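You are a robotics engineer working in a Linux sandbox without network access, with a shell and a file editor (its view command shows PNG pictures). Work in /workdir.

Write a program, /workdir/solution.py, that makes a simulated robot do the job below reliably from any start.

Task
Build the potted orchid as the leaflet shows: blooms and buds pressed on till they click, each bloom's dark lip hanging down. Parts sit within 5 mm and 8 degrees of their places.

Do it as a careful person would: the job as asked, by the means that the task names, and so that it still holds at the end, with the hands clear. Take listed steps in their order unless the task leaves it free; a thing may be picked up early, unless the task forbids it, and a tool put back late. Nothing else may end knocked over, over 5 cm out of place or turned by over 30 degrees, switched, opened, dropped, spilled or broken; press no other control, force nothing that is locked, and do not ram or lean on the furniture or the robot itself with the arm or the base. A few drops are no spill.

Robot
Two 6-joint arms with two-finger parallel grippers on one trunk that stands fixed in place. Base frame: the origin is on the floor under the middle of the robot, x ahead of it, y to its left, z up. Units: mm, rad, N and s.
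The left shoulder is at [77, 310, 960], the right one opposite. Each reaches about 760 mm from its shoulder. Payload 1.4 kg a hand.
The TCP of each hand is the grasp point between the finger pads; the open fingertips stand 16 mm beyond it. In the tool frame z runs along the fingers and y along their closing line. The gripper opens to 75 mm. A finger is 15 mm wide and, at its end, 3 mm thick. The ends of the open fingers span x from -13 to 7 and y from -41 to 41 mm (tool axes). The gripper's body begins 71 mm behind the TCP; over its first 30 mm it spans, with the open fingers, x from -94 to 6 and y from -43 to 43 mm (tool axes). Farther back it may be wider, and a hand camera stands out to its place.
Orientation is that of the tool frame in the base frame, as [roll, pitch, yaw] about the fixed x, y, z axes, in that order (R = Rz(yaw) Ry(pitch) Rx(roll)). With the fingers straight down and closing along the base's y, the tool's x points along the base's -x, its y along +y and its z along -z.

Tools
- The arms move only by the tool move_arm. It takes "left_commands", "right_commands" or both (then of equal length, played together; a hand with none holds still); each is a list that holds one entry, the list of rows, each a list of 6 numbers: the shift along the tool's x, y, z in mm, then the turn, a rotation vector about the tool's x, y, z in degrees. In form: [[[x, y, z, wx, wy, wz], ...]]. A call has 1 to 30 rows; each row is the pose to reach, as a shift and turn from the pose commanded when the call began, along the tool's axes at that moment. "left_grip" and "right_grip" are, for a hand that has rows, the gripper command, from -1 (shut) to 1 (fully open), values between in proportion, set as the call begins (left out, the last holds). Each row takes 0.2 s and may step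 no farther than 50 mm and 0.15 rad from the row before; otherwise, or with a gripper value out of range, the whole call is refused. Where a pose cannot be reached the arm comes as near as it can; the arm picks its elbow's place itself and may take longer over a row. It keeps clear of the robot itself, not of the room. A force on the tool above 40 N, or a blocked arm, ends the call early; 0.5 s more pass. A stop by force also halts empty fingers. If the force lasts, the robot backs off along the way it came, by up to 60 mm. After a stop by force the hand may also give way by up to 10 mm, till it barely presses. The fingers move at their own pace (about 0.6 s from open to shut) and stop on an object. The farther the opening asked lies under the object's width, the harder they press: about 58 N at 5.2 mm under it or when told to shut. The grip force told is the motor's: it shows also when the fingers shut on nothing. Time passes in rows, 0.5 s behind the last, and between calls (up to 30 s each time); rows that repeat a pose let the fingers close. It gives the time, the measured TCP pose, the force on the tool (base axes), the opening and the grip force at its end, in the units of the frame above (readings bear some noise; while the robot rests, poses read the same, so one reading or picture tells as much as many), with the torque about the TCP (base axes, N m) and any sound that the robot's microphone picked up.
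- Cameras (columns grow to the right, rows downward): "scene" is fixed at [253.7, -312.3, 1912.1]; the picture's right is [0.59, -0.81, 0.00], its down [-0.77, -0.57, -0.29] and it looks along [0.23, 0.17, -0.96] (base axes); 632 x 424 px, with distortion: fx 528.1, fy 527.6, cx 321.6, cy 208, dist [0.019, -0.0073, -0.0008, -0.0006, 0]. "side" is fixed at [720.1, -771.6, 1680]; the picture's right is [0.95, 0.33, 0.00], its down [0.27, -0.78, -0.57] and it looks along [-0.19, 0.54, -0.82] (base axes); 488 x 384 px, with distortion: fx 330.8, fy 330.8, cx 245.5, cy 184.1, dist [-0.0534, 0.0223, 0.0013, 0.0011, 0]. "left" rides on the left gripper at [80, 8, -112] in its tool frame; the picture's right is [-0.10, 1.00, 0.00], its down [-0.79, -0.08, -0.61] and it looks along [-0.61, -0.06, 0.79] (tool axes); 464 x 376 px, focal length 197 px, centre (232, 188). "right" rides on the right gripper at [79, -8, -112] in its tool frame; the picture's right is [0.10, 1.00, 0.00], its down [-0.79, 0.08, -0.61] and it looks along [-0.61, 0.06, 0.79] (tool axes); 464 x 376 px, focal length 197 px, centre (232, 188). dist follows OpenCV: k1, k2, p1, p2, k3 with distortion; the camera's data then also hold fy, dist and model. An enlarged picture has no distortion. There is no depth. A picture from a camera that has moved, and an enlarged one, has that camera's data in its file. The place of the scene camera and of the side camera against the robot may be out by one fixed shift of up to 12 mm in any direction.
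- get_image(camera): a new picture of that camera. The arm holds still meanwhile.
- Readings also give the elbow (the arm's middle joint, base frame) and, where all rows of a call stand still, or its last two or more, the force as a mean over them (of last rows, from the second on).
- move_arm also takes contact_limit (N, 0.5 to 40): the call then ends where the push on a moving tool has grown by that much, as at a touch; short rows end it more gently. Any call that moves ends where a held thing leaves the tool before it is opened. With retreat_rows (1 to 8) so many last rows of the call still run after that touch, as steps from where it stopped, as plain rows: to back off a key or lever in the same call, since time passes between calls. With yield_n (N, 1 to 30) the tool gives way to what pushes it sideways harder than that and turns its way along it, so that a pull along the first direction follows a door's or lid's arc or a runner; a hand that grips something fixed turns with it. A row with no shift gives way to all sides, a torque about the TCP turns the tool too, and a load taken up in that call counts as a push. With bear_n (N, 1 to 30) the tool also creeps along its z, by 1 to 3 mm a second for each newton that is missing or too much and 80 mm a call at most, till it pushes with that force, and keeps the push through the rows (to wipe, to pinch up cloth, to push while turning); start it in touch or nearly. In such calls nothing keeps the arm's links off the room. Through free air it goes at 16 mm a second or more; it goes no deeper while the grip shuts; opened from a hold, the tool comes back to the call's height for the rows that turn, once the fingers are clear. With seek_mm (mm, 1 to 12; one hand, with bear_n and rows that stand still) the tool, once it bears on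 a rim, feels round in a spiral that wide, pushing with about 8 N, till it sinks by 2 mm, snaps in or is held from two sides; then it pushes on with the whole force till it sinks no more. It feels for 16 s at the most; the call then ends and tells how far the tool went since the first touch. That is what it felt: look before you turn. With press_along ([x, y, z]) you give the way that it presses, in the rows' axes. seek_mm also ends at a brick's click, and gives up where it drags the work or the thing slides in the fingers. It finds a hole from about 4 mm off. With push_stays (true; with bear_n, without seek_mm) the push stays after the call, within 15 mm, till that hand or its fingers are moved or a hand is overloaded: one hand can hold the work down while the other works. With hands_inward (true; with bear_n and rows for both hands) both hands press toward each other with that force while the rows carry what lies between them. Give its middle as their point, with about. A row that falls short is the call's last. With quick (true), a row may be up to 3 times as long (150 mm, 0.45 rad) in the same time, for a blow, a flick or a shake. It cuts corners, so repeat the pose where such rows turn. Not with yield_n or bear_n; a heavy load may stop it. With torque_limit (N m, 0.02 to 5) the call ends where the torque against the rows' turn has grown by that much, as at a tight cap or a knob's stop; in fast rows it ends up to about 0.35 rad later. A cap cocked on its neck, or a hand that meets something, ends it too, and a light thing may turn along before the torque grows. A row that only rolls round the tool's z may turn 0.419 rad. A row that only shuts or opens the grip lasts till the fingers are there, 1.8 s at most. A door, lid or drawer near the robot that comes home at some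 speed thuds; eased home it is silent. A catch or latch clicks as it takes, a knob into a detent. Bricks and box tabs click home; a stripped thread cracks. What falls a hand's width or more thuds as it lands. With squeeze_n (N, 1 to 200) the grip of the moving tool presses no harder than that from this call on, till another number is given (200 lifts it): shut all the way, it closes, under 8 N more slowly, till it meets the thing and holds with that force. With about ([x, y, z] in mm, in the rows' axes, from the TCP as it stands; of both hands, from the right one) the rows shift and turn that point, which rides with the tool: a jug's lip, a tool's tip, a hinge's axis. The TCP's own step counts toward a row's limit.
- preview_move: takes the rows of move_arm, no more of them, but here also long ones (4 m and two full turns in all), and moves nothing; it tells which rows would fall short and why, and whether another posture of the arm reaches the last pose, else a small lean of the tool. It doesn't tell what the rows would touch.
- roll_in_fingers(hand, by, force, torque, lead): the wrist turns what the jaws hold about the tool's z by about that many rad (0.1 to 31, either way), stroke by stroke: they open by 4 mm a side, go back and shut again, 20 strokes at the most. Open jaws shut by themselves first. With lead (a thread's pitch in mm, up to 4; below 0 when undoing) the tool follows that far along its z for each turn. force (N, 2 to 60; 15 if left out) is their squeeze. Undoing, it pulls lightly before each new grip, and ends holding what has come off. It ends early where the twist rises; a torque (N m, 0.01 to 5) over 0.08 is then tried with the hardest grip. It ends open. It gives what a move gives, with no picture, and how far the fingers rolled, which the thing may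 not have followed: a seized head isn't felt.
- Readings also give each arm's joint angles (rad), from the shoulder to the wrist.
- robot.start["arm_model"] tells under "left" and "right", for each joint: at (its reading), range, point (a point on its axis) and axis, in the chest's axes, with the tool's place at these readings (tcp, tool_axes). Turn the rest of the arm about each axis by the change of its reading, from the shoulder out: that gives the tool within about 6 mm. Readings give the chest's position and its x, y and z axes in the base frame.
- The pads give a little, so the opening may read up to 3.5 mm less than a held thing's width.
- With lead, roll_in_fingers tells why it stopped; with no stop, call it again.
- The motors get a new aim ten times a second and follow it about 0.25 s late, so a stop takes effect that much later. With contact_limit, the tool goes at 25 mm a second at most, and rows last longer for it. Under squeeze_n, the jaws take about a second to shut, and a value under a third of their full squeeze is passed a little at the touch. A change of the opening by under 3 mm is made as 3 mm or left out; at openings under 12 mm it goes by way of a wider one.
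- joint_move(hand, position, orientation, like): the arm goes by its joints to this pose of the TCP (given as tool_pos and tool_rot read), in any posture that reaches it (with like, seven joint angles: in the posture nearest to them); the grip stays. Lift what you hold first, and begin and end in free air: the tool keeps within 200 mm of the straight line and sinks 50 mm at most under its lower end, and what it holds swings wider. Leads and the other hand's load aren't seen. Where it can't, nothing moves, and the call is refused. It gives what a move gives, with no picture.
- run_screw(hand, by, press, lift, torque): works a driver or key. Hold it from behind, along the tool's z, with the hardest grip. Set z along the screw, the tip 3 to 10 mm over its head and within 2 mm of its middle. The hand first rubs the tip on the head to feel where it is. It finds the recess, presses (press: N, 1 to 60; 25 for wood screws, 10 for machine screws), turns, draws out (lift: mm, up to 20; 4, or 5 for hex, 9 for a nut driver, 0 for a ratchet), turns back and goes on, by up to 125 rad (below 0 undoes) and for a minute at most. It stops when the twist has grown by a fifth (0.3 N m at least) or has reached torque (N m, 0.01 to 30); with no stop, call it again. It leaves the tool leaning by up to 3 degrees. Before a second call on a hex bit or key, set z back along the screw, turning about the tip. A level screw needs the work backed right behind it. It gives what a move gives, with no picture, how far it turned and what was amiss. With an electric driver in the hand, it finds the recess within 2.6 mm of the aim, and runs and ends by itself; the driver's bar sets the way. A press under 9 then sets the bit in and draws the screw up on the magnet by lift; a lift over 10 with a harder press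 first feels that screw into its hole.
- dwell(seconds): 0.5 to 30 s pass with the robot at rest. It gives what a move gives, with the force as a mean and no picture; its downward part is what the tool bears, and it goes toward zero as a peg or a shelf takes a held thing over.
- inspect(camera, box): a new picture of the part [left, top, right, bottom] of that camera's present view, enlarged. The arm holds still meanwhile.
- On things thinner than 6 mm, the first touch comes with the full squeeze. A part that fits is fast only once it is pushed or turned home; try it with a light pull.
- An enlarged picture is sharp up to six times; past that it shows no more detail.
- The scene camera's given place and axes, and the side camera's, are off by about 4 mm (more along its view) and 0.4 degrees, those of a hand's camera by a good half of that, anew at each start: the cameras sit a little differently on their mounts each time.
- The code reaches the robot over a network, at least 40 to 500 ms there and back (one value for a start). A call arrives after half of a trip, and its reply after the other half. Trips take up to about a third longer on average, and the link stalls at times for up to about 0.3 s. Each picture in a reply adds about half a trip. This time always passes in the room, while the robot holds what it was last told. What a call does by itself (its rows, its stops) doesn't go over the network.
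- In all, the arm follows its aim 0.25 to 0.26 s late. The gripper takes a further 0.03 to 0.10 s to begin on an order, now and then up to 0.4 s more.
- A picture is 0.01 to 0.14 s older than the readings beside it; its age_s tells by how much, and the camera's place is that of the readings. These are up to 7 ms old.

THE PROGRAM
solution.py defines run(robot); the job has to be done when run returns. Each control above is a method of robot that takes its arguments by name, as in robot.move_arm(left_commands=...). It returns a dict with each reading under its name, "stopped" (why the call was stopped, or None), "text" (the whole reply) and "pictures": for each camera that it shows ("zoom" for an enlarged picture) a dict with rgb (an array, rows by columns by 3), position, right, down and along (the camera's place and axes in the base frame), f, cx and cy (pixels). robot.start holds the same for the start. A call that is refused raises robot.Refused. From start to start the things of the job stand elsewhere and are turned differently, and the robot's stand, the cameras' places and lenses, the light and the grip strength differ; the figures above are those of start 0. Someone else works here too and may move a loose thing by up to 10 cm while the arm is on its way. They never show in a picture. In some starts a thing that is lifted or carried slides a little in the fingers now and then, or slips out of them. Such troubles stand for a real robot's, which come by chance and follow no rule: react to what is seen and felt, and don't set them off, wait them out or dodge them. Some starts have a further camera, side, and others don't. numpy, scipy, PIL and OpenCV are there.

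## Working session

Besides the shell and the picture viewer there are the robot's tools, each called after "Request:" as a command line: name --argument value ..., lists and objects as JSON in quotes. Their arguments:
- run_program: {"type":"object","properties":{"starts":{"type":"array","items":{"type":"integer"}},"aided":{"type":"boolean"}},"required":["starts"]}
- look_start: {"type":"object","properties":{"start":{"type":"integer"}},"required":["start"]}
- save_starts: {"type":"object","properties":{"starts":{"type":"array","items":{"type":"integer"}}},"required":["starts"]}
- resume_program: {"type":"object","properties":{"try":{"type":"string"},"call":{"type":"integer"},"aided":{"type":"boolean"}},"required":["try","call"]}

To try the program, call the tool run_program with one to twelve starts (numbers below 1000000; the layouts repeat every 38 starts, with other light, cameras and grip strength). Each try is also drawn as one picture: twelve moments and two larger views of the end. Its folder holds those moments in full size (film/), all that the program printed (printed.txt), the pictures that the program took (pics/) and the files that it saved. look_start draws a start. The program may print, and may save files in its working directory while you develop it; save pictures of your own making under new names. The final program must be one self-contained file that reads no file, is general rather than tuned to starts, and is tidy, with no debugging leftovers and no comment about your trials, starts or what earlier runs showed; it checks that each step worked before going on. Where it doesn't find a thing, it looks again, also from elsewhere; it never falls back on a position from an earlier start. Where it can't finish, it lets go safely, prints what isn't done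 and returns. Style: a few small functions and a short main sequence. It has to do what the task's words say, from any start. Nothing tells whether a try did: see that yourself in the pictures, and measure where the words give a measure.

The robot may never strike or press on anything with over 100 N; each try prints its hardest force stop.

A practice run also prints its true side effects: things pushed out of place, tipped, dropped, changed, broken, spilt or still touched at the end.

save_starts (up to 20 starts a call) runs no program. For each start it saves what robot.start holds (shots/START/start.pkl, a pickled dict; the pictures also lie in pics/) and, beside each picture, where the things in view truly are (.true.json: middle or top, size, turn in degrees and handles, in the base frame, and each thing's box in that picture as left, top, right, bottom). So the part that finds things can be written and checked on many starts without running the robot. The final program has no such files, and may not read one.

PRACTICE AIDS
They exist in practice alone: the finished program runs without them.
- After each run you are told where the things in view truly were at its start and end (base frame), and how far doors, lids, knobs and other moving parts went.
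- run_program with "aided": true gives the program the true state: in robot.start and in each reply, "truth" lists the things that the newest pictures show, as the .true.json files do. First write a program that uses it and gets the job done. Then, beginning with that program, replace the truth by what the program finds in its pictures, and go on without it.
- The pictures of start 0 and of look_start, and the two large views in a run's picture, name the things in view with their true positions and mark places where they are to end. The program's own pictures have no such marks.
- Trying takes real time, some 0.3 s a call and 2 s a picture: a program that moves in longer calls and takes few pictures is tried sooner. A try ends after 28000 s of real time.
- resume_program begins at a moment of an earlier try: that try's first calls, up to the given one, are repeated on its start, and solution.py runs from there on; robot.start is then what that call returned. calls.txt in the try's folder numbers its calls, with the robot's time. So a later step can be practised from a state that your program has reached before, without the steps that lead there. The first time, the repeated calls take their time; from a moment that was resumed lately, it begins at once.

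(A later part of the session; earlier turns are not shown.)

```bash
cd /workdir; cat dev/src/j_hand.py
```

```text
# ---------------------------------------------------------------- taking things and laying them down

EMPTY = 2.0  # mm of opening under which the fingers hold nothing
GRIP_FORCES = {"bloom": 20, "bud": 25, "long leaf": 35, "short leaf": 35, "tall spike": 45, "short spike": 45}


def come_in(arm, P):
    """Bring the fingers from their back-off to the tool pose P."""
    arm.approach(P @ shift(z=-20), -12 * P[:3, 2], 1.3, 10 * Z, 3)
    arm.enter(P, P[:3, 2])


def grasp(cell, arm, thing, k):
    """Shut the fingers on a thing with one of its grasps."""
    grasps = grasps_of(thing.kind)
    P = thing.T @ grasps.T[k]
    arm.grip(grasps.opening[k])
    cell.go(arm, arm.joints(P @ shift(z=-BACK_OFF)))
    come_in(arm, P)
    arm.tried.append((thing.kind, k))
    if gap(arm.T, P)[0] < 6:
        arm.grip(0, GRIP_FORCES[thing.kind])
    if arm.width < EMPTY or not -7 < arm.width - grasps.width[k] < 5:
        arm.grip(grasps.opening[k])
        arm.back_off(BACK_OFF)
        raise Trouble(f"the fingers missed a {thing.kind}")
    arm.take(thing)
    thing.local = shift(y=-apply(thing.local, apply(grasps.T[k], 9 * Z))[1]) @ thing.local


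def check_hold(cell, arm):
    """See how the thing lies in the hand, or that it is gone."""
    thing, local = arm.held, arm.held.local
    if arm.width < EMPTY:
        arm.let_go(20)
        cell.forget(thing)
        raise Trouble(f"a {thing.kind} isn't in the hand")
    views = close_views(cell, [arm], thing, apply(arm.T, 12 * Z), min(thing.model.radius + 18, 70))
    for pivot in 0, -70, 70, -140, 140:
        thing.local = pivoted(Y, pivot) @ local
        if locate(cell, [thing], views):
            return
    thing.local = local


def comes_along(cell, arm, rack, foot):
    """Whether the rack has come up with a leaf that was lifted from a place in it."""
    views = [cell.photo(arm, foot, 110)]
    found = max((refine(cell.estimates([rack], views, [T]))[0] for T in (rack.T, shift(*LIFT) @ rack.T)), key=lambda e: e.share)
    return found.share > GLIMPSED and apply(found.T @ inv(rack.T), foot)[2] > foot[2] + 12


def lift(cell, arm):
    """Lift what a hand has grasped. A leaf that is wedged in the rack is lowered again and rocked free."""
    start, foot, t = arm.aim, arm.held.T[:3, 3], np.linspace(0, 1, 60)
    racks = [rack for rack in cell.all("rack") if "leaf" in arm.held.kind and ground([rack], foot[None])[0] > foot[2] + 8]
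    for degrees in 0, 3, 4.5, 6:
        if degrees:
            rocked = [shift(*foot + (12 + 16 * s) * Z) @ turn(X, degrees * np.sin(6 * np.pi * s)) @ turn(Y, degrees * np.sin(10 * np.pi * s)) for s in t]
            arm.follow(arm.joints(np.array(rocked) @ shift(*-foot - 12 * Z) @ start))
        arm.straight(shift(*LIFT) @ start, 5.0)
        if not any(comes_along(cell, arm, rack, foot) for rack in racks):
            return
        arm.straight(start)
    release(cell, arm)
    raise Trouble("a leaf is wedged in the rack")


def pick_up(cell, thing, goal, relayed=False):
    """Lift a thing with a grasp that suits a goal. Return the arm, or None if a close look shows that there is no such grasp."""
    kind, (cost, arm, k) = thing.kind, best_grasp(cell, thing, goal, relayed=relayed)
    if cost < np.inf:
        thing = examine(cell, arm, thing, thing.T @ grasps_of(kind).T[k])
        if not thing:
            raise Trouble(f"a {kind} isn't where it was")
        cost, arm, k = best_grasp(cell, thing, goal, [arm], relayed)
    if cost == np.inf:
        return None
    grasp(cell, arm, thing, k)
    lift(cell, arm)
    check_hold(cell, arm)
    return arm


def hand_over(cell, giver, goal):
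    """Pass the held thing to the other hand, which takes it so that it can go to a goal. Return that arm."""
    thing, taker, grasps = giver.held, cell.other(giver), grasps_of(giver.held.kind)
    T, k = find_meeting(cell, giver, goal)
    cell.go(giver, giver.joints(T))
    check_hold(cell, giver)
    cell.go(taker, taker.joints(thing.T @ grasps.T[k] @ shift(z=-BACK_OFF)))
    if not look(cell, [taker, giver], [thing], apply(thing.T @ grasps.T[k], 9 * Z), min(thing.model.radius + 18, 70)):
        raise Trouble(f"the {taker.side} camera doesn't see the {thing.kind} in the other hand")
    grasp(cell, taker, thing, k)
    giver.let_go(giver.width + 15, taker)
    giver.back_off(BACK_OFF)
    check_hold(cell, taker)
    return taker


def release(cell, arm, base=None):
    """Open as far as there is room, and draw back."""
    openings = np.maximum(arm.width + np.array([20, 16, 11]), 14)
    room = cell.space().clearance(carry(np.tile(arm.T, (3, 1, 1)), hand_balls(openings)), 2, False)
    arm.let_go(openings[room.argmax()], base)
    arm.back_off(BACK_OFF)


def lay_down(cell, arm, T):
    """Lay the held thing down at a pose, or as near above it as the hand can go."""
    cell.go(arm, arm.joints(shift(*LIFT) @ T @ inv(arm.held.local)))
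    check_hold(cell, arm)
    P = T @ inv(arm.held.local)
    balls = carry(P[None], hand_balls(arm.width + 12))[0]
    sunk = (ground(cell.things, balls[:, :3]) + balls[:, 3] - balls[:, 2]).max()
    arm.enter(shift(z=max(sunk, 0) + 0.5) @ P, -Z)
    release(cell, arm)


def rake(cell, arm, P, stroke):
    """Draw a thing along with the shut fingertips pressed on it, and see where it has got to."""
    arm.grip(0)
    cell.go(arm, arm.joints(shift(z=25) @ P))
    for move in -8 * Z, stroke - 8 * Z, stroke + 30 * Z:
        arm.straight(shift(*move) @ P, 3.0)
    search(cell)


def move_aside(cell, thing, stopover):
    """Lay a thing down at a stopover. If none was found, look closely, and rake in what can't be grasped. Tell whether to go on."""
    if stopover is None:
        planned = best_grasp(cell, thing, None)[0] < np.inf
        thing = examine(cell, cell.nearer(thing.middle), thing)
        if not thing or best_grasp(cell, thing, None)[0] < np.inf:
            return not (thing and planned)
        if not (way := choose_rake(cell, thing)):
            return False
        rake(cell, *way)
    elif arm := pick_up(cell, thing, stopover):
        lay_down(cell, arm, stopover.poses[0])
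    return True


def fetch(cell, kind, goal):
    """Take a loose thing of a kind so that it can go to a goal, and return the arm."""
    for detours in range(5):
        thing, way = choose_way(cell, cell.loose(kind) or sweep(cell, kind), goal, DETOUR * (1 + 2 * detours))
        if way not in (DIRECT, RELAYED):
            if not move_aside(cell, thing, way):
                raise Trouble(f"no hand gets hold of a {kind}")
        elif arm := pick_up(cell, thing, goal, way is RELAYED):
            return hand_over(cell, arm, goal) if way is RELAYED else arm
    raise Trouble(f"no grasp takes a {kind} to its place")


# ---------------------------------------------------------------- moving the pot

POT_GRIPS = [(turn(Z, yaw) @ shift(max(tilt - 30, 0) / 5, 0, SOIL - np.interp(tilt, (35, 70), (5, 1))) @ turn(Y, 180 - tilt) @ shift(-1, 0, -15),
              53.5 if yaw % 180 else 65.5, tilt)  # fingertips in two opposite slots, their opening and their tilt
             for yaw in range(0, 360, 90) for tilt in (-5, 5, 15, 25, 35, 45, 52, 58, 64, 70)]


def clear_away(cell, track=np.zeros((0, 3))):
    """Move aside what lies in the pot's track or would be out of reach beside it; without a track, beside the plant."""
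    plant, last, stuck = finished_plant(cell.place if len(track) else cell.pot.T), {seat.kind: i for i, seat in enumerate(SEATS)}, []

    def hinders(thing):
        later = cell.space(without=[thing, cell.pot], more=plant[:1 if len(track) else last[thing.kind] + 1])
        return in_track(thing, track) or easiest(cell.arms, thing.kind, Station(thing.T, LIFT, later)) == np.inf

    for _ in range(14):
        thing = next(filter(hinders, sorted((t for t in cell.things if t.loose and t not in stuck), key=lambda t: t.middle[0])), None)
        if thing is None:
            break
        future = plant[:last[thing.kind] + 1]
        if not move_aside(cell, thing, find_stopover(cell, thing, seat_station(cell, SEATS[last[thing.kind]], future), track, future)[1]):
            stuck.append(thing)
    if any(t.loose and in_track(t, track) for t in cell.things):
        raise Trouble("something stays in the pot's way")


def choose_pot_grip(cell, path):
    """The arm, grip and opening that take the pot farthest along a path, and that part of the path. A flat hand takes it a short way only."""
    space, options = cell.space(without=[cell.pot]), []
    for arm in cell.arms:
        for grip, opening, tilt in POT_GRIPS:
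            poses = np.r_[[shift(z=30) @ cell.pot.T, cell.pot.T], path[:14] if tilt > 45 else path] @ grip
            margin = np.where(space.room(arm, poses, opening) > 8, arm.kin.inverse(poses)[1], 0)
            n = np.r_[margin > 0.06, False].argmin()
            options.append((n + margin[:n].min(initial=1) - max(tilt - 45, 0) / 50, arm, grip, opening, path[:max(n - 2, 0)]))
    _, arm, grip, opening, stretch = max(options, key=lambda option: option[0])
    if not len(stretch):
        raise Trouble("no hand can move the pot")
    return arm, grip, opening, stretch


def sight_soil(cell, arms):
    if not look(cell, arms, [cell.pot], apply(cell.pot.T, SOIL * Z), 70):
        raise Trouble("the pot isn't where it was")


def drag_pot(cell, path):
    """Hook the fingertips into two slots, and slide the pot along a path as far as that grip allows."""
    pot = cell.pot
    arm, grip, opening, path = choose_pot_grip(cell, path)
    cell.park(cell.other(arm))
    arm.grip(opening)
    cell.go(arm, arm.joints(shift(z=28) @ pot.T @ grip))
    for height in 14, 9:
        sight_soil(cell, [arm])
        arm.approach(shift(z=height) @ pot.T @ grip, 10 * Z, 0.8, 15 * Z, 3)
    try:
        arm.enter(pot.T @ grip, -Z)
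        arm.grip(0, 40)
        if abs(arm.width - opening + 3.5) > 2.5:
            raise Trouble("the fingertips missed the pot's slots")
        held = inv(arm.T) @ pot.T
        arm.follow(arm.joints(shift(z=pot.T[2, 3] - TABLE + 2) @ path @ inv(held)))
        for _ in range(5):
            pot.T = upright(arm.T @ held, 7)
            sight_soil(cell, [arm])
            held, behind = inv(arm.T) @ pot.T, twist(inv(pot.T) @ path[-1]) * [1, 1, 0, 0, 0, 1]
            if np.hypot(*behind[:2]) < 3 and abs(behind[5]) < 0.025:
                break
            arm.straight(pot.T @ untwist(0.9 * behind) @ inv(pot.T) @ arm.aim, 3.0)
    finally:
        arm.straight(arm.T)
        arm.grip(opening)
        arm.straight(shift(z=35) @ arm.aim, 5.0)
    sight_soil(cell, [arm])


def place_pot(cell):
    """Bring the pot to where both hands can work on the whole plant."""
    if cell.place is None:
        cell.place = choose_pot_place(cell)
    track = pot_track(cell.pot.T, cell.place)
    shoved = [rack for rack in cell.all("rack") if (ground([rack], track) > TABLE).any()]
    ahead = [points[ground(shoved, points) == TABLE] for points in (rack.skin - SHOVE * X for rack in shoved)]
    clear_away(cell, np.concatenate([track, *ahead]))
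    for _ in range(7):
        if np.less(gap(upright(cell.pot.T), cell.place), (7, 3)).all():
            break
        drag_pot(cell, pot_path(upright(cell.pot.T), cell.place))
    else:
        raise Trouble("the pot doesn't get to its place")
    if shoved:
        search(cell)


# ---------------------------------------------------------------- putting parts in

def mouth(seat, base):
    """The frame at which a part first meets its seat; z is the way out."""
    return base.T @ shift(*seat.T[:3, 3] + seat.depth * Z)


def watch_seat(cell, arm, seat, elsewhere=False):
    M = mouth(seat, cell.one(seat.base))
    heights, slant = ([4, 22], 0.6) if seat.base == "pot" else ([-6, 7], 0.15)
    return watch(cell, arm, apply(M, box([-4, 4], [-4, 4], heights)), M[:3, 2], slant, elsewhere)


def bring_pot_along(pot, spike, before):
    """Put a change of a spike's pose in the pot down to the pot, as far as the play in its slot doesn't explain it."""
    T, root, yaw = spike.T, SPIKE_DEPTH * Y, np.degrees(np.arctan2(-spike.local[1, 2], -spike.local[0, 2]))
    turned = pot.T @ turn(Z, yaw - np.clip(yaw, -4.5, 4.5))
    pot.T = shift(*apply(T, root) - apply(turned @ before, root)) @ turned
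    spike.T = T


def sight_seat(cell, arms, seat, thing):
    """Locate a part and what takes it; tell whether both are seen."""
    base = cell.one(seat.base)
    if base is cell.pot:
        return look(cell, arms, [base, thing], (mouth(seat, base)[:3, 3] + thing.T[:3, 3]) / 2 + 12 * Z, 75)
    before = base.local
    seen = look(cell, arms, [base, thing], (mouth(seat, base)[:3, 3] + thing.middle) / 2, 48)
    bring_pot_along(cell.pot, base, before)
    return seen


def sight_held(cell, arms, seat):
    """Locate the held part and what takes it; the other camera moves if it has to."""
    for second_try in False, True:
        if (not second_try or watch_seat(cell, arms[-1], seat, True)) and sight_seat(cell, arms, seat, arms[0].held):
            return
    raise Trouble(f"the {seat.kind} isn't seen at its seat")


def choose_variant(cell, arm, seat, goal):
    """The way round in which the held part goes into its seat most easily, or None if it lies badly in the hand."""
    base, space, to_tool = cell.one(seat.base), cell.space(), inv(arm.held.local)
    poses = [base.T @ shift(z=height) @ seat.variants @ to_tool for height in (seat.slack, seat.depth + HOVER)]
    room = np.minimum(*[space.room(arm, T, arm.width + 11, enough=8) for T in poses])
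    cost = np.minimum(strain(arm, poses[0]), 2) + np.minimum(goal.crowding(arm, goal.poses @ to_tool, np.full(len(room), arm.width + 10)), 4)
    merit = np.where(room > -3, room - 2 * cost - travel(arm.kin.inverse(poses[1])[0], arm.q) / 400, -np.inf)
    return seat.variants[merit.argmax()] if room.max() > -3 else None


def nearest_variant(seat, thing, base):
    return min(seat.variants, key=lambda variant: gap(base.T @ variant, thing.T)[1])


def trial_pose(base, variant, misses):
    """A part's seated pose; after misses, one that is a little aside, each time another way."""
    return base.T @ shift(*turn(Z, 137 * misses)[:3, 0] * min(0.4 * misses, 1.6)) @ variant


def work_in(cell, arms, seat, variant):
    """Work the held part into its seat by short pushes, looking after each. Where it catches, aim off against its drift."""
    arm, thing, base, firm = arms[0], arms[0].held, cell.one(seat.base), seat.base == "pot"
    last, stuck, pushes, misses, hindered, hover, drift = np.inf, 0, 0, 0, 0, 5 if firm else 2, np.zeros(3)
    for _ in range(36):
        across, along, degrees = seat.offset(thing, base)
        stuck, last, inside_by = stuck + 1 if along > last - 0.7 else 0, along, seat.depth - along
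        way, goal, to_tool = base.T[:3, 2], trial_pose(base, variant, misses), inv(thing.local)
        aside = np.cross(way, np.cross(thing.T[:3, 3] - goal[:3, 3], way))
        astray = np.linalg.norm(aside)
        if along < seat.slack and across < (5 if firm else 3) and degrees < 4.5 + stuck or inside_by > 15 and stuck > 2:
            return
        if firm and inside_by > 5.5 and across < 5:
            goal[:3, 3] = apply(thing.T, variant[2, :3] * inside_by / 2) - way * (inside_by / 2 + min(along + 3, 14))
            arm.wiggle(goal @ to_tool, -way, 1.2, min(3.0 * stuck + 2, 12))
        elif pushes < (5 if firm and inside_by > 1.5 else 3) and inside_by > -4 - hover and astray < (3 if pushes else 1.5 + 0.5 * firm) and degrees < 4 + pushes:
            step = 4.5 + (0 if firm else 1.5 * pushes) - min(inside_by, 0)
            force = min(4.0 * pushes, 12) if firm and inside_by > -0.7 else 0
            arm.wiggle(shift(*way * max(along - step, -1 - 2 * stuck) - drift * (inside_by < 1.5)) @ goal @ to_tool, -way, 1.2 + 0.3 * pushes, force)
            pushes += 1
        else:
            if pushes and inside_by < 1.5 and astray > 2:
                drift = drift + aside * (0.7 if seat.kind in STEMS else 0.25)
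            misses, pushes, last = misses + (pushes > 0), 0, np.inf
            if inside_by > -1:
                arm.relax()
                arm.straight(shift(*way * (inside_by + 12) + (0 if firm else aside / max(astray / 2, 1))) @ arm.aim, 2.5)
            else:
                goal = shift(*way * (seat.depth + hover)) @ trial_pose(base, variant, misses)
                hindered += arm.approach(goal @ to_tool, 10 * way, 0.7 + 0.6 * firm, thing.local[:3, 3], 3) > 3 + firm
        if hindered > 3 or misses > 6:
            break
        sight_held(cell, arms, seat)
    raise Trouble(f"the {seat.kind} doesn't go in")


def ease_off(cell, arms, seat, rest):
    """Let a spike that was pushed back come forward to its rest pose, with the held part still deep on its peg."""
    arm, spike = arms[0], cell.one(seat.base)
    for _ in range(5):
        bent = (inv(spike.T @ seat.T) @ rest @ seat.T)[2, 3]
        if bent < 2 or seat.offset(arm.held, spike)[1] > 3.1:
            break
        arm.straight(shift(*spike.T[:3, 2] * np.clip(bent / 2, 1.5, 3)) @ arm.aim, 0.6)
        sight_held(cell, arms, seat)
    if (along := seat.offset(arm.held, spike)[1]) > 3.5:
        arm.straight(shift(*spike.T[:3, 2] * (2.5 - along)) @ arm.aim, 0.6)


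def press_home(cell, arms, seat, rest):
    """Pinch the held part on with the other hand. Failing that, leave it so that the spike doesn't fling it off when it is let go."""
    thing = arms[0].held
    for effort in range(4):
        with contextlib.suppress(Trouble):
            pinch(cell, seat, thing, effort)
        if thing.clicked:
            return
        if not effort:
            ease_off(cell, arms, seat, rest)
    arms[0].slacken()


def bring(cell, seat):
    """Fetch a part and hold it before its seat. Return the arm."""
    goal = seat_station(cell, seat, cell.plant)
    arm = fetch(cell, seat.kind, goal)
    if choose_variant(cell, arm, seat, goal) is None:
        arm = hand_over(cell, arm, goal)
    variant = choose_variant(cell, arm, seat, goal)
    if variant is None:
        raise Trouble(f"the {seat.kind} lies badly in the hand")
    cell.go(arm, arm.joints(cell.one(seat.base).T @ shift(z=seat.depth + HOVER) @ variant @ inv(arm.held.local)))
    return arm


def put_in(cell, arm, seat):
    """Work the part that a hand holds at its seat in while the other camera watches, press it home and let go. Return the arms that see it."""
    thing, base, helper = arm.held, cell.one(seat.base), cell.other(arm)
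    arms, variant = [arm, helper], nearest_variant(seat, thing, base)
    try:
        if not watch_seat(cell, helper, seat):
            raise Trouble(f"the {helper.side} camera can't watch the {seat.kind} go in")
        sight_held(cell, arms, seat)
        rest = base.T
        work_in(cell, arms, seat, variant)
        if seat.base != "pot":
            press_home(cell, arms, seat, rest)
    except Trouble:
        arm.straight(shift(*base.T[:3, 2] * max(seat.depth + HOVER - seat.offset(thing, base)[1], 0)) @ arm.aim)
        raise
    arm.relax()
    release(cell, arm, base)
    thing.local[:2, 3] = seat.T[:2, 3]
    if thing.clicked:
        thing.local = variant.copy()
    cell.seated[seat] = thing
    return arms if base is cell.pot else [arm]


def check_seat(cell, arms, seat):
    """How far a part is out of its seat (along, degrees), seen from where some cameras are or else from elsewhere; None if it isn't there."""
    thing = cell.seated[seat]
    nearest = min(cell.arms, key=lambda arm: np.linalg.norm(arm.eye[:3, 3] - thing.middle))
    for arm, elsewhere in (None, False), (nearest, False), (cell.other(nearest), False), (nearest, True):
        if (watch_seat(cell, arm, seat, elsewhere) if arm else arms) and sight_seat(cell, [arm] if arm else arms, seat, thing):
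            across, along, degrees = seat.offset(thing, thing.parent)
            if across < 5 and along < seat.depth:
                return along, degrees
        thing.local = nearest_variant(seat, thing, thing.parent)
    return None


def regrip(cell, seat):
    """Take hold of a part that sits askew or short, and work it in again."""
    thing = cell.seated[seat]
    cost, arm, k = best_grasp(cell, thing, None)
    if cost == np.inf:
        raise Trouble(f"no hand gets at the {seat.kind} in its seat")
    grasp(cell, arm, thing, k)
    del cell.seated[seat]
    return put_in(cell, arm, seat)


def aim_pinch(cell, arm, seat, thing, P):
    """A tool pose at a peg, set right by a look. While the other hand holds the part, its own view of things is kept."""
    spike, holder, known = cell.one(seat.base), thing.parent, [(part, part.local) for part in cell.things]
    on_spike = inv(spike.T) @ P
    thing.attach(spike)
    sight_seat(cell, [arm], seat, thing)
    P, thing.parent = spike.T @ on_spike, holder
    for part, local in known if holder is not spike else ():
        part.local = local
    return P


def pinch(cell, seat, thing, effort=0):
    """Squeeze a bloom or bud onto its peg, harder and harder till it clicks; the other hand may still hold it. Return the arm."""
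    spike, opening, free = cell.one(seat.base), pinch_opening(seat.kind), [arm for arm in cell.arms if not arm.held]
    space = cell.space() if thing.parent is spike else cell.space(balls=thing.parent.balls(thing.parent.q)[0], berth=0)
    poses, cost = clear_pinches(cell.table, seat.kind, spike.T @ seat.T, [t for t in cell.plant if t is not thing])
    cost, arm, k = cheapest(free, lambda arm: rank_pinches(arm, seat.kind, poses, cost + effort * cell.rng.random(len(cost)), space))
    if cost == np.inf:
        raise Trouble(f"no hand gets to pinch the {seat.kind}")
    arm.setbacks.append(arm.joints(poses[k]))
    arm.grip(opening)
    cell.go(arm, arm.joints(poses[k] @ shift(z=-BACK_OFF)))
    start, arm.heard = arm.aim, ""
    try:
        come_in(arm, aim_pinch(cell, arm, seat, thing, poses[k]))
        for force in 34, 45, 58:
            if not thing.clicked:
                arm.grip(0, force)
                thing.clicked = "snap" in arm.heard
    finally:
        arm.grip(opening)
        arm.straight(start, 7.0)
    return [arm]
```

```bash
cd /workdir; cat dev/src/k_main.py dev/src/i_look.py; cat dev/f30.py dev/x20.py
```

```text
# ---------------------------------------------------------------- the job

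def prepare(cell):
    for arm in cell.arms:
        arm.follow(paced([arm.q, PARKS[0]]))
    search(cell)


def askew(seat, along, degrees):
    return degrees > 7.5 or along > 3.5 and seat.base == "pot"


def build_step(cell, seat):
    """Put a part into its seat, and see to it till it is home and straight."""
    arms = [] if seat in cell.seated else put_in(cell, bring(cell, seat), seat)
    for effort in range(5):
        thing, offset = cell.seated[seat], check_seat(cell, arms, seat)
        if offset is None and not thing.clicked:
            cell.forget(thing)
            raise Trouble(f"the {seat.kind} isn't in its seat")
        if offset and askew(seat, *offset):
            arms = regrip(cell, seat)
        elif seat.base != "pot" and not thing.clicked and (effort < 2 or offset[0] > 1.2):
            arms = pinch(cell, seat, thing, effort)
        else:
            cell.done.add(seat)
            return
    raise Trouble(f"the {seat.kind} doesn't sit right")


def build(cell):
    """Do the steps that are still open, in the leaflet's order. Of the long leaves, the one toward the table's middle comes first."""
    for seat in (SEATS[1::-1] if cell.pot.T[1, 3] > 0 else SEATS[:2]) + SEATS[2:]:
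        if seat not in cell.done and any(part.kind == seat.base for part in cell.plant):
            attempt(cell, build_step, seat)


def review(cell):
    """Look at every part once more; one that has shifted since it was put in counts as not done."""
    for seat in [seat for seat in SEATS if seat in cell.done]:
        offset = check_seat(cell, [], seat)
        if offset and askew(seat, *offset):
            cell.done.remove(seat)


def free_hands(cell):
    """Fold back the empty arms, and lay down what the others hold."""
    for arm in sorted(cell.arms, key=lambda arm: arm.held is not None):
        with contextlib.suppress(Trouble):
            if arm.held:
                check_hold(cell, arm)
                lay_down(cell, arm, find_spare_place(cell, arm))
            cell.park(arm)
    if any(arm.held for arm in cell.arms):
        raise Trouble("a hand finds no way to lay down what it holds")


def withdraw(cell):
    free_hands(cell)
    for arm in cell.arms:
        cell.park(arm)


def attempt(cell, step, *details, tries=8):
    """Do a step; if it goes wrong, see where things are now and start it afresh, another way. Tell whether it was done."""
    for arm in cell.arms:
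        arm.setbacks, arm.tried = [], []
    for i in range(tries):
        try:
            if i or any(arm.held for arm in cell.arms):
                free_hands(cell)
                search(cell)
            step(cell, *details)
            return True
        except (Trouble, ValueError, cell.robot.Refused) as trouble:
            print(f"{step.__name__}: {trouble}")
            for arm in cell.arms:
                arm.setbacks.append(arm.q)
    return False


def run(robot):
    cell = Cell(robot)
    if attempt(cell, prepare) and attempt(cell, calibrate):
        attempt(cell, place_pot)
        attempt(cell, clear_away, tries=3)
        build(cell)
        attempt(cell, review, tries=2)
        build(cell)
    attempt(cell, withdraw)
    undone = [f"{seat.kind} on the {seat.base}" for seat in SEATS if seat not in cell.done]
    print("Not done: " + ", ".join(undone) if undone else "The orchid is built.")


# ---------------------------------------------------------------- looking closely

SURE, SEEN, GLIMPSED = 0.7, 0.42, 0.34  # shares of a thing's outline that a picture has to bear out; least before the dark soil
STAND_OFF = 70.0
PIVOTS = (Y, -15), (Y, 15), (Y, -32), (Y, 32), (X, -20), (X, 20)  # ways in which a thing may have turned between the pads


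def coarse(view, factor):
    small = copy.copy(view)
    size = (view.shape[1] // factor, view.shape[0] // factor)
    whole = np.s_[:size[1] * factor, :size[0] * factor]
    small.rgb = cv2.resize(view.rgb[whole], size, interpolation=cv2.INTER_AREA)
    small.depth = cv2.resize(view.depth[whole], size, interpolation=cv2.INTER_NEAREST)
    small.f, small.centre, small.shape = view.f / factor, (view.centre + 0.5) / factor - 0.5, size[::-1]
    small.maps, small.blur = {}, 0.5
    return small


def refine(estimates):
    """Fit from coarse to fine."""
    sharp = [e.views for e in estimates]
    for e in estimates:
        e.views = [coarse(view, int(np.clip(round(view.scale(apply(e.T, e.model.middle)) / 1.6), 1, 6))) for view in e.views]
    fit(estimates, (10, 7, 4))
    moved = [view.camera for view in estimates[0].views]
    for e, views in zip(estimates, sharp):
        e.views = views
    return fit(estimates, (8, 5, 4, 3), moved)


def sighted_pose(cell, views, thing):
    """A thing's pose shifted to where some views show it together with all that sits on it."""
    axes = np.concatenate([view.camera[:3, :2].T for view in views])
    shifts = np.concatenate([sighted_shift(view, cell.shapes(thing)) for view in views])
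    return shift(*np.linalg.solve(axes.T @ axes + 0.05 * np.eye(3), axes.T @ shifts)) @ thing.T


def other_guesses(cell, views, thing):
    """Poses worth trying for a thing that isn't quite where it was expected."""
    view = cell.masked(views[0], thing)
    T = slide(view, thing.model, thing.T, 25)
    rolled = [T @ turn(Z, roll) for roll in range(30, 360, 30) if thing.kind == "bloom"]
    if isinstance(thing.parent, Arm):
        return [T] + rolled + [slide(view, thing.model, thing.parent.T @ pivoted(*pivot) @ thing.local, 18) for pivot in PIVOTS]
    if thing.kind in STEMS and thing.parent:
        outward = np.sign(STEMS[thing.kind][-1, 0])
        swung = [thing.T @ turn(Y, outward * yaw) @ turn(X, -tilt) for yaw, tilt in ((3.5, 0), (-3.5, 0), (1, 2), (-1, -2), (4, 3))]
        return [T, sighted_pose(cell, views, thing)] + swung
    if not thing.loose:
        return [T, sighted_pose(cell, views, thing)] + rolled
    slid = apply(T, thing.model.middle)
    resting = guesses(view, [thing.kind], thing.middle, 30)[:4] if thing.kind not in STEMS else []
    return ([shift(*view.at_height(view.project(slid), thing.middle[2]) - slid) @ T]
            + [along_sight(view, kind, U, cell.things) for _, kind, U in resting])


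def locate(cell, things, views):
    """Set the poses of things, bases first, from some views; tell whether they show them. The pot may be hidden by what sits in it."""
    found = refine(cell.estimates(things, views))
    if min(e.share for e in found) < SURE:
        starts = []
        for thing, first in zip(things, found):
            poses = other_guesses(cell, views, thing) if first.share < SURE else []
            others = [refine(cell.estimates([thing], views, [T]))[0] for T in poses]
            starts.append(max([first] + others, key=lambda e: e.share + 0.08 * (e is first)))
        if starts != found:
            found = refine(cell.estimates(things, views, [e.T for e in starts]))
    seen = [e for thing, e in zip(things, found) if e.share > (GLIMPSED if things[0].kind == "pot" and isinstance(thing.parent, Arm) else SEEN)]
    for thing, e in zip(things, found):
        if any(e in (part, part.base) for part in seen):
            thing.T = e.T
    return all(e in seen or thing.kind == "pot" and len(things) > 1 for thing, e in zip(things, found))


def close_views(cell, arms, thing, point, radius):
    """Views that show things as the first arm has to reach them. A second camera tells how they lie to each other.

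    As the arms don't quite agree, it takes its bearings from the first hand if that holds something, else from a thing.
    """
    first = arms[0]
    marks = [(gripper_model(first.width), first.T), *cell.shapes(first.held)] if first.held else cell.shapes(thing)
    views = [cell.photo(arm, point, radius, () if arm is first else marks) for arm in arms]
    for view, doubt in zip(views, (0.2, 2)):
        view.doubt = view.doubt * doubt
    return views


def look(cell, arms, things, point, radius):
    return locate(cell, things, close_views(cell, arms, things[0], point, radius))


def patches(cell, view, kind):
    """A view without the known things that look like a kind, and points on the lines of sight to what is left of its colour."""
    view, colour = view.copy(), MODELS[kind].colours[0]
    for thing in cell.things:
        if thing.kind in ("bloom", "leaflet") or thing.kind in RESTS and kind != "bloom":
            view.hide(thing.model, thing.T, 4 * view.scale(thing.middle))
    return view, [point for area, point, _ in blobs(view, colour, cell.table)[:4] if area > SEARCH[colour][0] / 2]


def find_stray(cell, kind, views):
    """Add a thing that two views show where none is known, however it lies. Return it, if there is one."""
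    (first, ones), (second, others) = (patches(cell, view, kind) for view in views)
    eyes, radius = [view.camera[:3, 3] for view in views], MODELS[kind].radius
    for one, other in itertools.product(ones, others):
        rays = unit([one - eyes[0], eyes[1] - other])
        lengths, miss = np.linalg.lstsq(rays.T, eyes[1] - eyes[0], rcond=None)[:2]
        thing = Thing(kind, shift(*eyes[0] + lengths[0] * rays[0] - MODELS[kind].middle))
        if miss.sum() < (radius / 2 + 3) ** 2 and -radius / 2 < thing.middle[2] - TABLE < 250:
            poses = [T for view in (first, second) for _, _, T in guesses(view, [kind], thing.middle, radius / 2 + 5, ANY_WAY)[:6]]
            found = max((refine(cell.estimates([thing], views, [T]))[0] for T in poses), key=lambda e: e.share)
            thing.T, alike = found.T, [t for t in cell.things if t.model.colours == thing.model.colours]
            if found.share > 0.48 and all(np.linalg.norm(t.middle - thing.middle) > radius / 2 for t in alike):
                cell.things.append(thing)
                return thing
    return None


def examine(cell, arm, thing, P=None):
    """Locate a loose thing from aside and then from short of the tool pose P, or from above. Return it as it is found, if it is there."""
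    space, focus = cell.space(), apply(P, 9 * Z) if thing.kind in STEMS and P is not None else thing.middle
    for ahead in 110, 180, 260:
        qs, sights = cell.viewpoints(arm, focus, (15, 0, ahead), space)
        if len(qs) > 3:
            break
    if not len(qs):
        raise Trouble(f"the {arm.side} camera can't get near a {thing.kind}")
    k = (sights[:, 2] if P is None else travel(qs, arm.joints(P)) + 1000 * (sights[:, 2] > -0.6)).argmin()
    end, sight = qs[k], sights[k]
    for last in () if P is None else [P @ shift(-8, 0, -STAND_OFF)]:
        if space.room(arm, last[None], arm.width)[0] > 10 and past_robot((last @ arm.mount)[:3, 3], focus):
            end, sight = arm.joints(last), unit(focus - (last @ arm.mount)[:3, 3])
    cost = 0.3 * travel(qs, arm.q) + travel(qs, end) + 3000 * np.maximum(sights @ sight - 0.83, 0) + 2000 * np.maximum(sights[:, 2] + 0.6, 0)
    views = []
    for q in qs[cost.argmin()], end:
        cell.go(arm, q)
        views.insert(0, cell.photo(arm, focus, min(thing.model.radius + 18, 85)))
    if not locate(cell, [thing], views):
        cell.forget(thing)
        cell.missed.append(thing)
        thing = find_stray(cell, thing.kind, views)
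    return thing


def visible(eyes, points, balls):
    """The share of the points that each eye sees past the balls."""
    rays = eyes[:, None] - points
    offsets = balls[:, :3] - points[:, None]
    along = np.einsum("epk,pbk->epb", unit(rays), offsets)
    blocked = (along > 6) & (along < np.linalg.norm(rays, axis=2)[..., None]) & (np.sum(offsets ** 2, 2) - along ** 2 < (balls[:, 3] + 1) ** 2)
    return 1 - blocked.any(2).mean(1)


def watch(cell, arm, points, axis, slant, elsewhere=False):
    """Bring a camera to where it sees some points past the other hand, at about that cosine to an axis. Tell if it got there."""
    worker, focus = cell.other(arm), points.mean(0)
    near = [t for t in cell.plant if np.linalg.norm(t.middle - focus) < t.model.radius + 80]
    balls = np.concatenate([worker.balls(worker.q)[0]] + [thing_balls(t.model, t.T, 2.5) for t in near])
    greens = np.concatenate([thing_balls(t.model, t.T, 3) for t in cell.plant if t.kind != "bloom"])
    moves = [0 * Z, -35 * axis, -30 * axis - BACK_OFF * worker.T[:3, 2]] if worker.held else [0 * Z]
    space, options = cell.space(balls=np.concatenate([worker.balls(worker.q, load=worker.load)[0] + [*move, 0] for move in moves]), berth=18), []
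    for ahead in (90, 170, 280):
        qs, sights = cell.viewpoints(arm, focus, (15, 0, ahead), space, 20)
        steep, alike, same = (np.abs(sights @ unit(v)) for v in (axis, focus - worker.eye[:3, 3], focus - arm.eye[:3, 3]))
        askew = 1 - (unit(sights - np.outer(sights @ axis, axis)) @ worker.T[:3, 1]) ** 2
        moved = 2 * same ** 8 if elsewhere else travel(qs, arm.q) / 1500
        options += zip(ahead / 250 + 3 * (steep - slant) ** 2 + alike ** 4 + askew ** 2 * bool(worker.held) + moved, qs)
    options = sorted(options, key=lambda option: option[0])[:240]
    if not options:
        return False
    cost, qs = (np.array(v) for v in zip(*options))
    eyes = (arm.kin.chain(qs)[0] @ arm.mount)[:, :3, 3]
    for weight, places, obstacles in (4, eyes, balls), (1.5, 3 * focus - 2 * eyes, greens):
        cost -= weight * np.concatenate([visible(part, points, obstacles) for part in np.array_split(places, len(eyes) // 20 + 1)])
    for q in qs[np.argsort(cost)[:12:5]]:
        with contextlib.suppress(Trouble):
            cell.go(arm, q, yields=False)
            return True
    return False


def search(cell):
    """Fold the arms back and find anew what lies on the table. What isn't seen is taken to lie where it was."""
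    unseen = None
    for which in range(len(PARKS)):
        for arm in cell.arms:
            cell.park(arm, which)
        if unseen is None:
            unseen = [t for t in cell.things if t.loose or t.kind in ("pot", "rack") and not cell.seated]
            cell.things = [t for t in cell.things if t not in unseen]
        cell.survey()
        if all(len(cell.all(kind)) == n for kind, n in COUNTS.items() if not unseen or kind not in FIXTURES):
            break
    for thing in unseen:
        alike = cell.all(thing.kind)
        if len(alike) < COUNTS[thing.kind] and all(np.linalg.norm(t.middle - thing.middle) > 30 for t in alike):
            cell.things.append(thing)


def look_down(cell, spot, shunned=Z):
    """A wide view of a spot on the table, from above but not along a shunned line of sight; None if no camera gets there."""
    arm = cell.nearer(spot)
    qs, sights = cell.viewpoints(arm, spot, (70, 0, 230), cell.space(), 30)
    if not len(qs):
        return None
    cost = sights[:, 2] + 5 * np.maximum(sights @ shunned - 0.87, 0) + travel(qs, arm.q) / 5000 + cell.rng.random(len(qs)) / 5
    cell.go(arm, qs[cost.argmin()])
    return cell.photo(arm, spot, 130)


def sweep(cell, kind):
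    """Look over the table with the hands' cameras, from the pot outward, until loose things of a kind turn up."""
    if cell.fruitless.count(kind) > 2:
        raise Trouble(f"no {kind} has turned up")
    spots = box(cell.table[0, 0] + np.array([80, 250, 420]), np.linspace(cell.table[0, 1] + 90, cell.table[1, 1] - 90, 7), [TABLE])
    for view in filter(None, (look_down(cell, spot) for spot in spots[np.argsort(np.linalg.norm(spots - cell.pot.middle, axis=1))])):
        find_things(view.copy(), cell.things, cell.table)
        for point in patches(cell, view, kind)[1][:2]:
            if not cell.loose(kind) and (second := look_down(cell, point, unit(point - view.camera[:3, 3]))):
                find_stray(cell, kind, [second, view])
        if cell.loose(kind):
            return cell.loose(kind)
    cell.fruitless.append(kind)
    raise Trouble(f"no {kind} is left on the table")
exec(open('/workdir/dev/off.py').read())
cell=offline(21); bl=sorted(cell.all('bloom'),key=lambda t:-t.middle[0]); thing=bl[0]; cell.things.remove(bl[1]); cell.things=[t for t in cell.things if not('leaf' in t.kind and t.kind!='leaflet' and t.middle[1]<0)]
print(thing.T, cell.all('leaflet')[0].T[:2], [a.kin.base[:3,3] for a in cell.arms], cell.arms[1].kin.points[0])
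points, space = apply(thing.T, thing.model.skin(2)), cell.space(without=[thing])
off_middle = np.linalg.norm((points - thing.middle)[:, :2], axis=1)
top = max(points[off_middle < off_middle.min() + 4], key=lambda point: point[2]); print(top)
arm=cell.arms[1]
for tilt in range(54,80,4):
  for roll in 0,90,-90,60,-60:
    heading = turn(Z, np.degrees(np.arctan2(*(top - arm.kin.points[0])[1::-1])))
    P, stroke = shift(*top) @ heading @ turn(Y, 180 - tilt) @ turn(Z, roll) @ shift(z=-12), apply(heading, -60 * X)
    poses = np.array([shift(*stroke * share) @ P for share in np.linspace(0, 1, 4)])
    print(tilt,roll,arm.kin.inverse(poses)[1],space.room(arm,poses,0,None,12),space.room(arm, poses, 0, thing_balls(thing.model, inv(P) @ shift(z=8) @ thing.T), 12))
t0=time.time(); w=choose_rake(cell,thing); print(w, time.time()-t0, w and w[0].kin.inverse(w[1])[1])


def go_on(cell):
    cell.place=pickle.load(open('/tmp/place21f11.pkl','rb'))
    LIMIT['troubles']=5
    attempt(cell,place_pot,tries=4); checkpoint(cell,'c_placed')
def run(robot):
    cell=restore('/workdir/runs/042_start21/c_place_pot.pkl',robot)
    guarded(go_on,cell)
```

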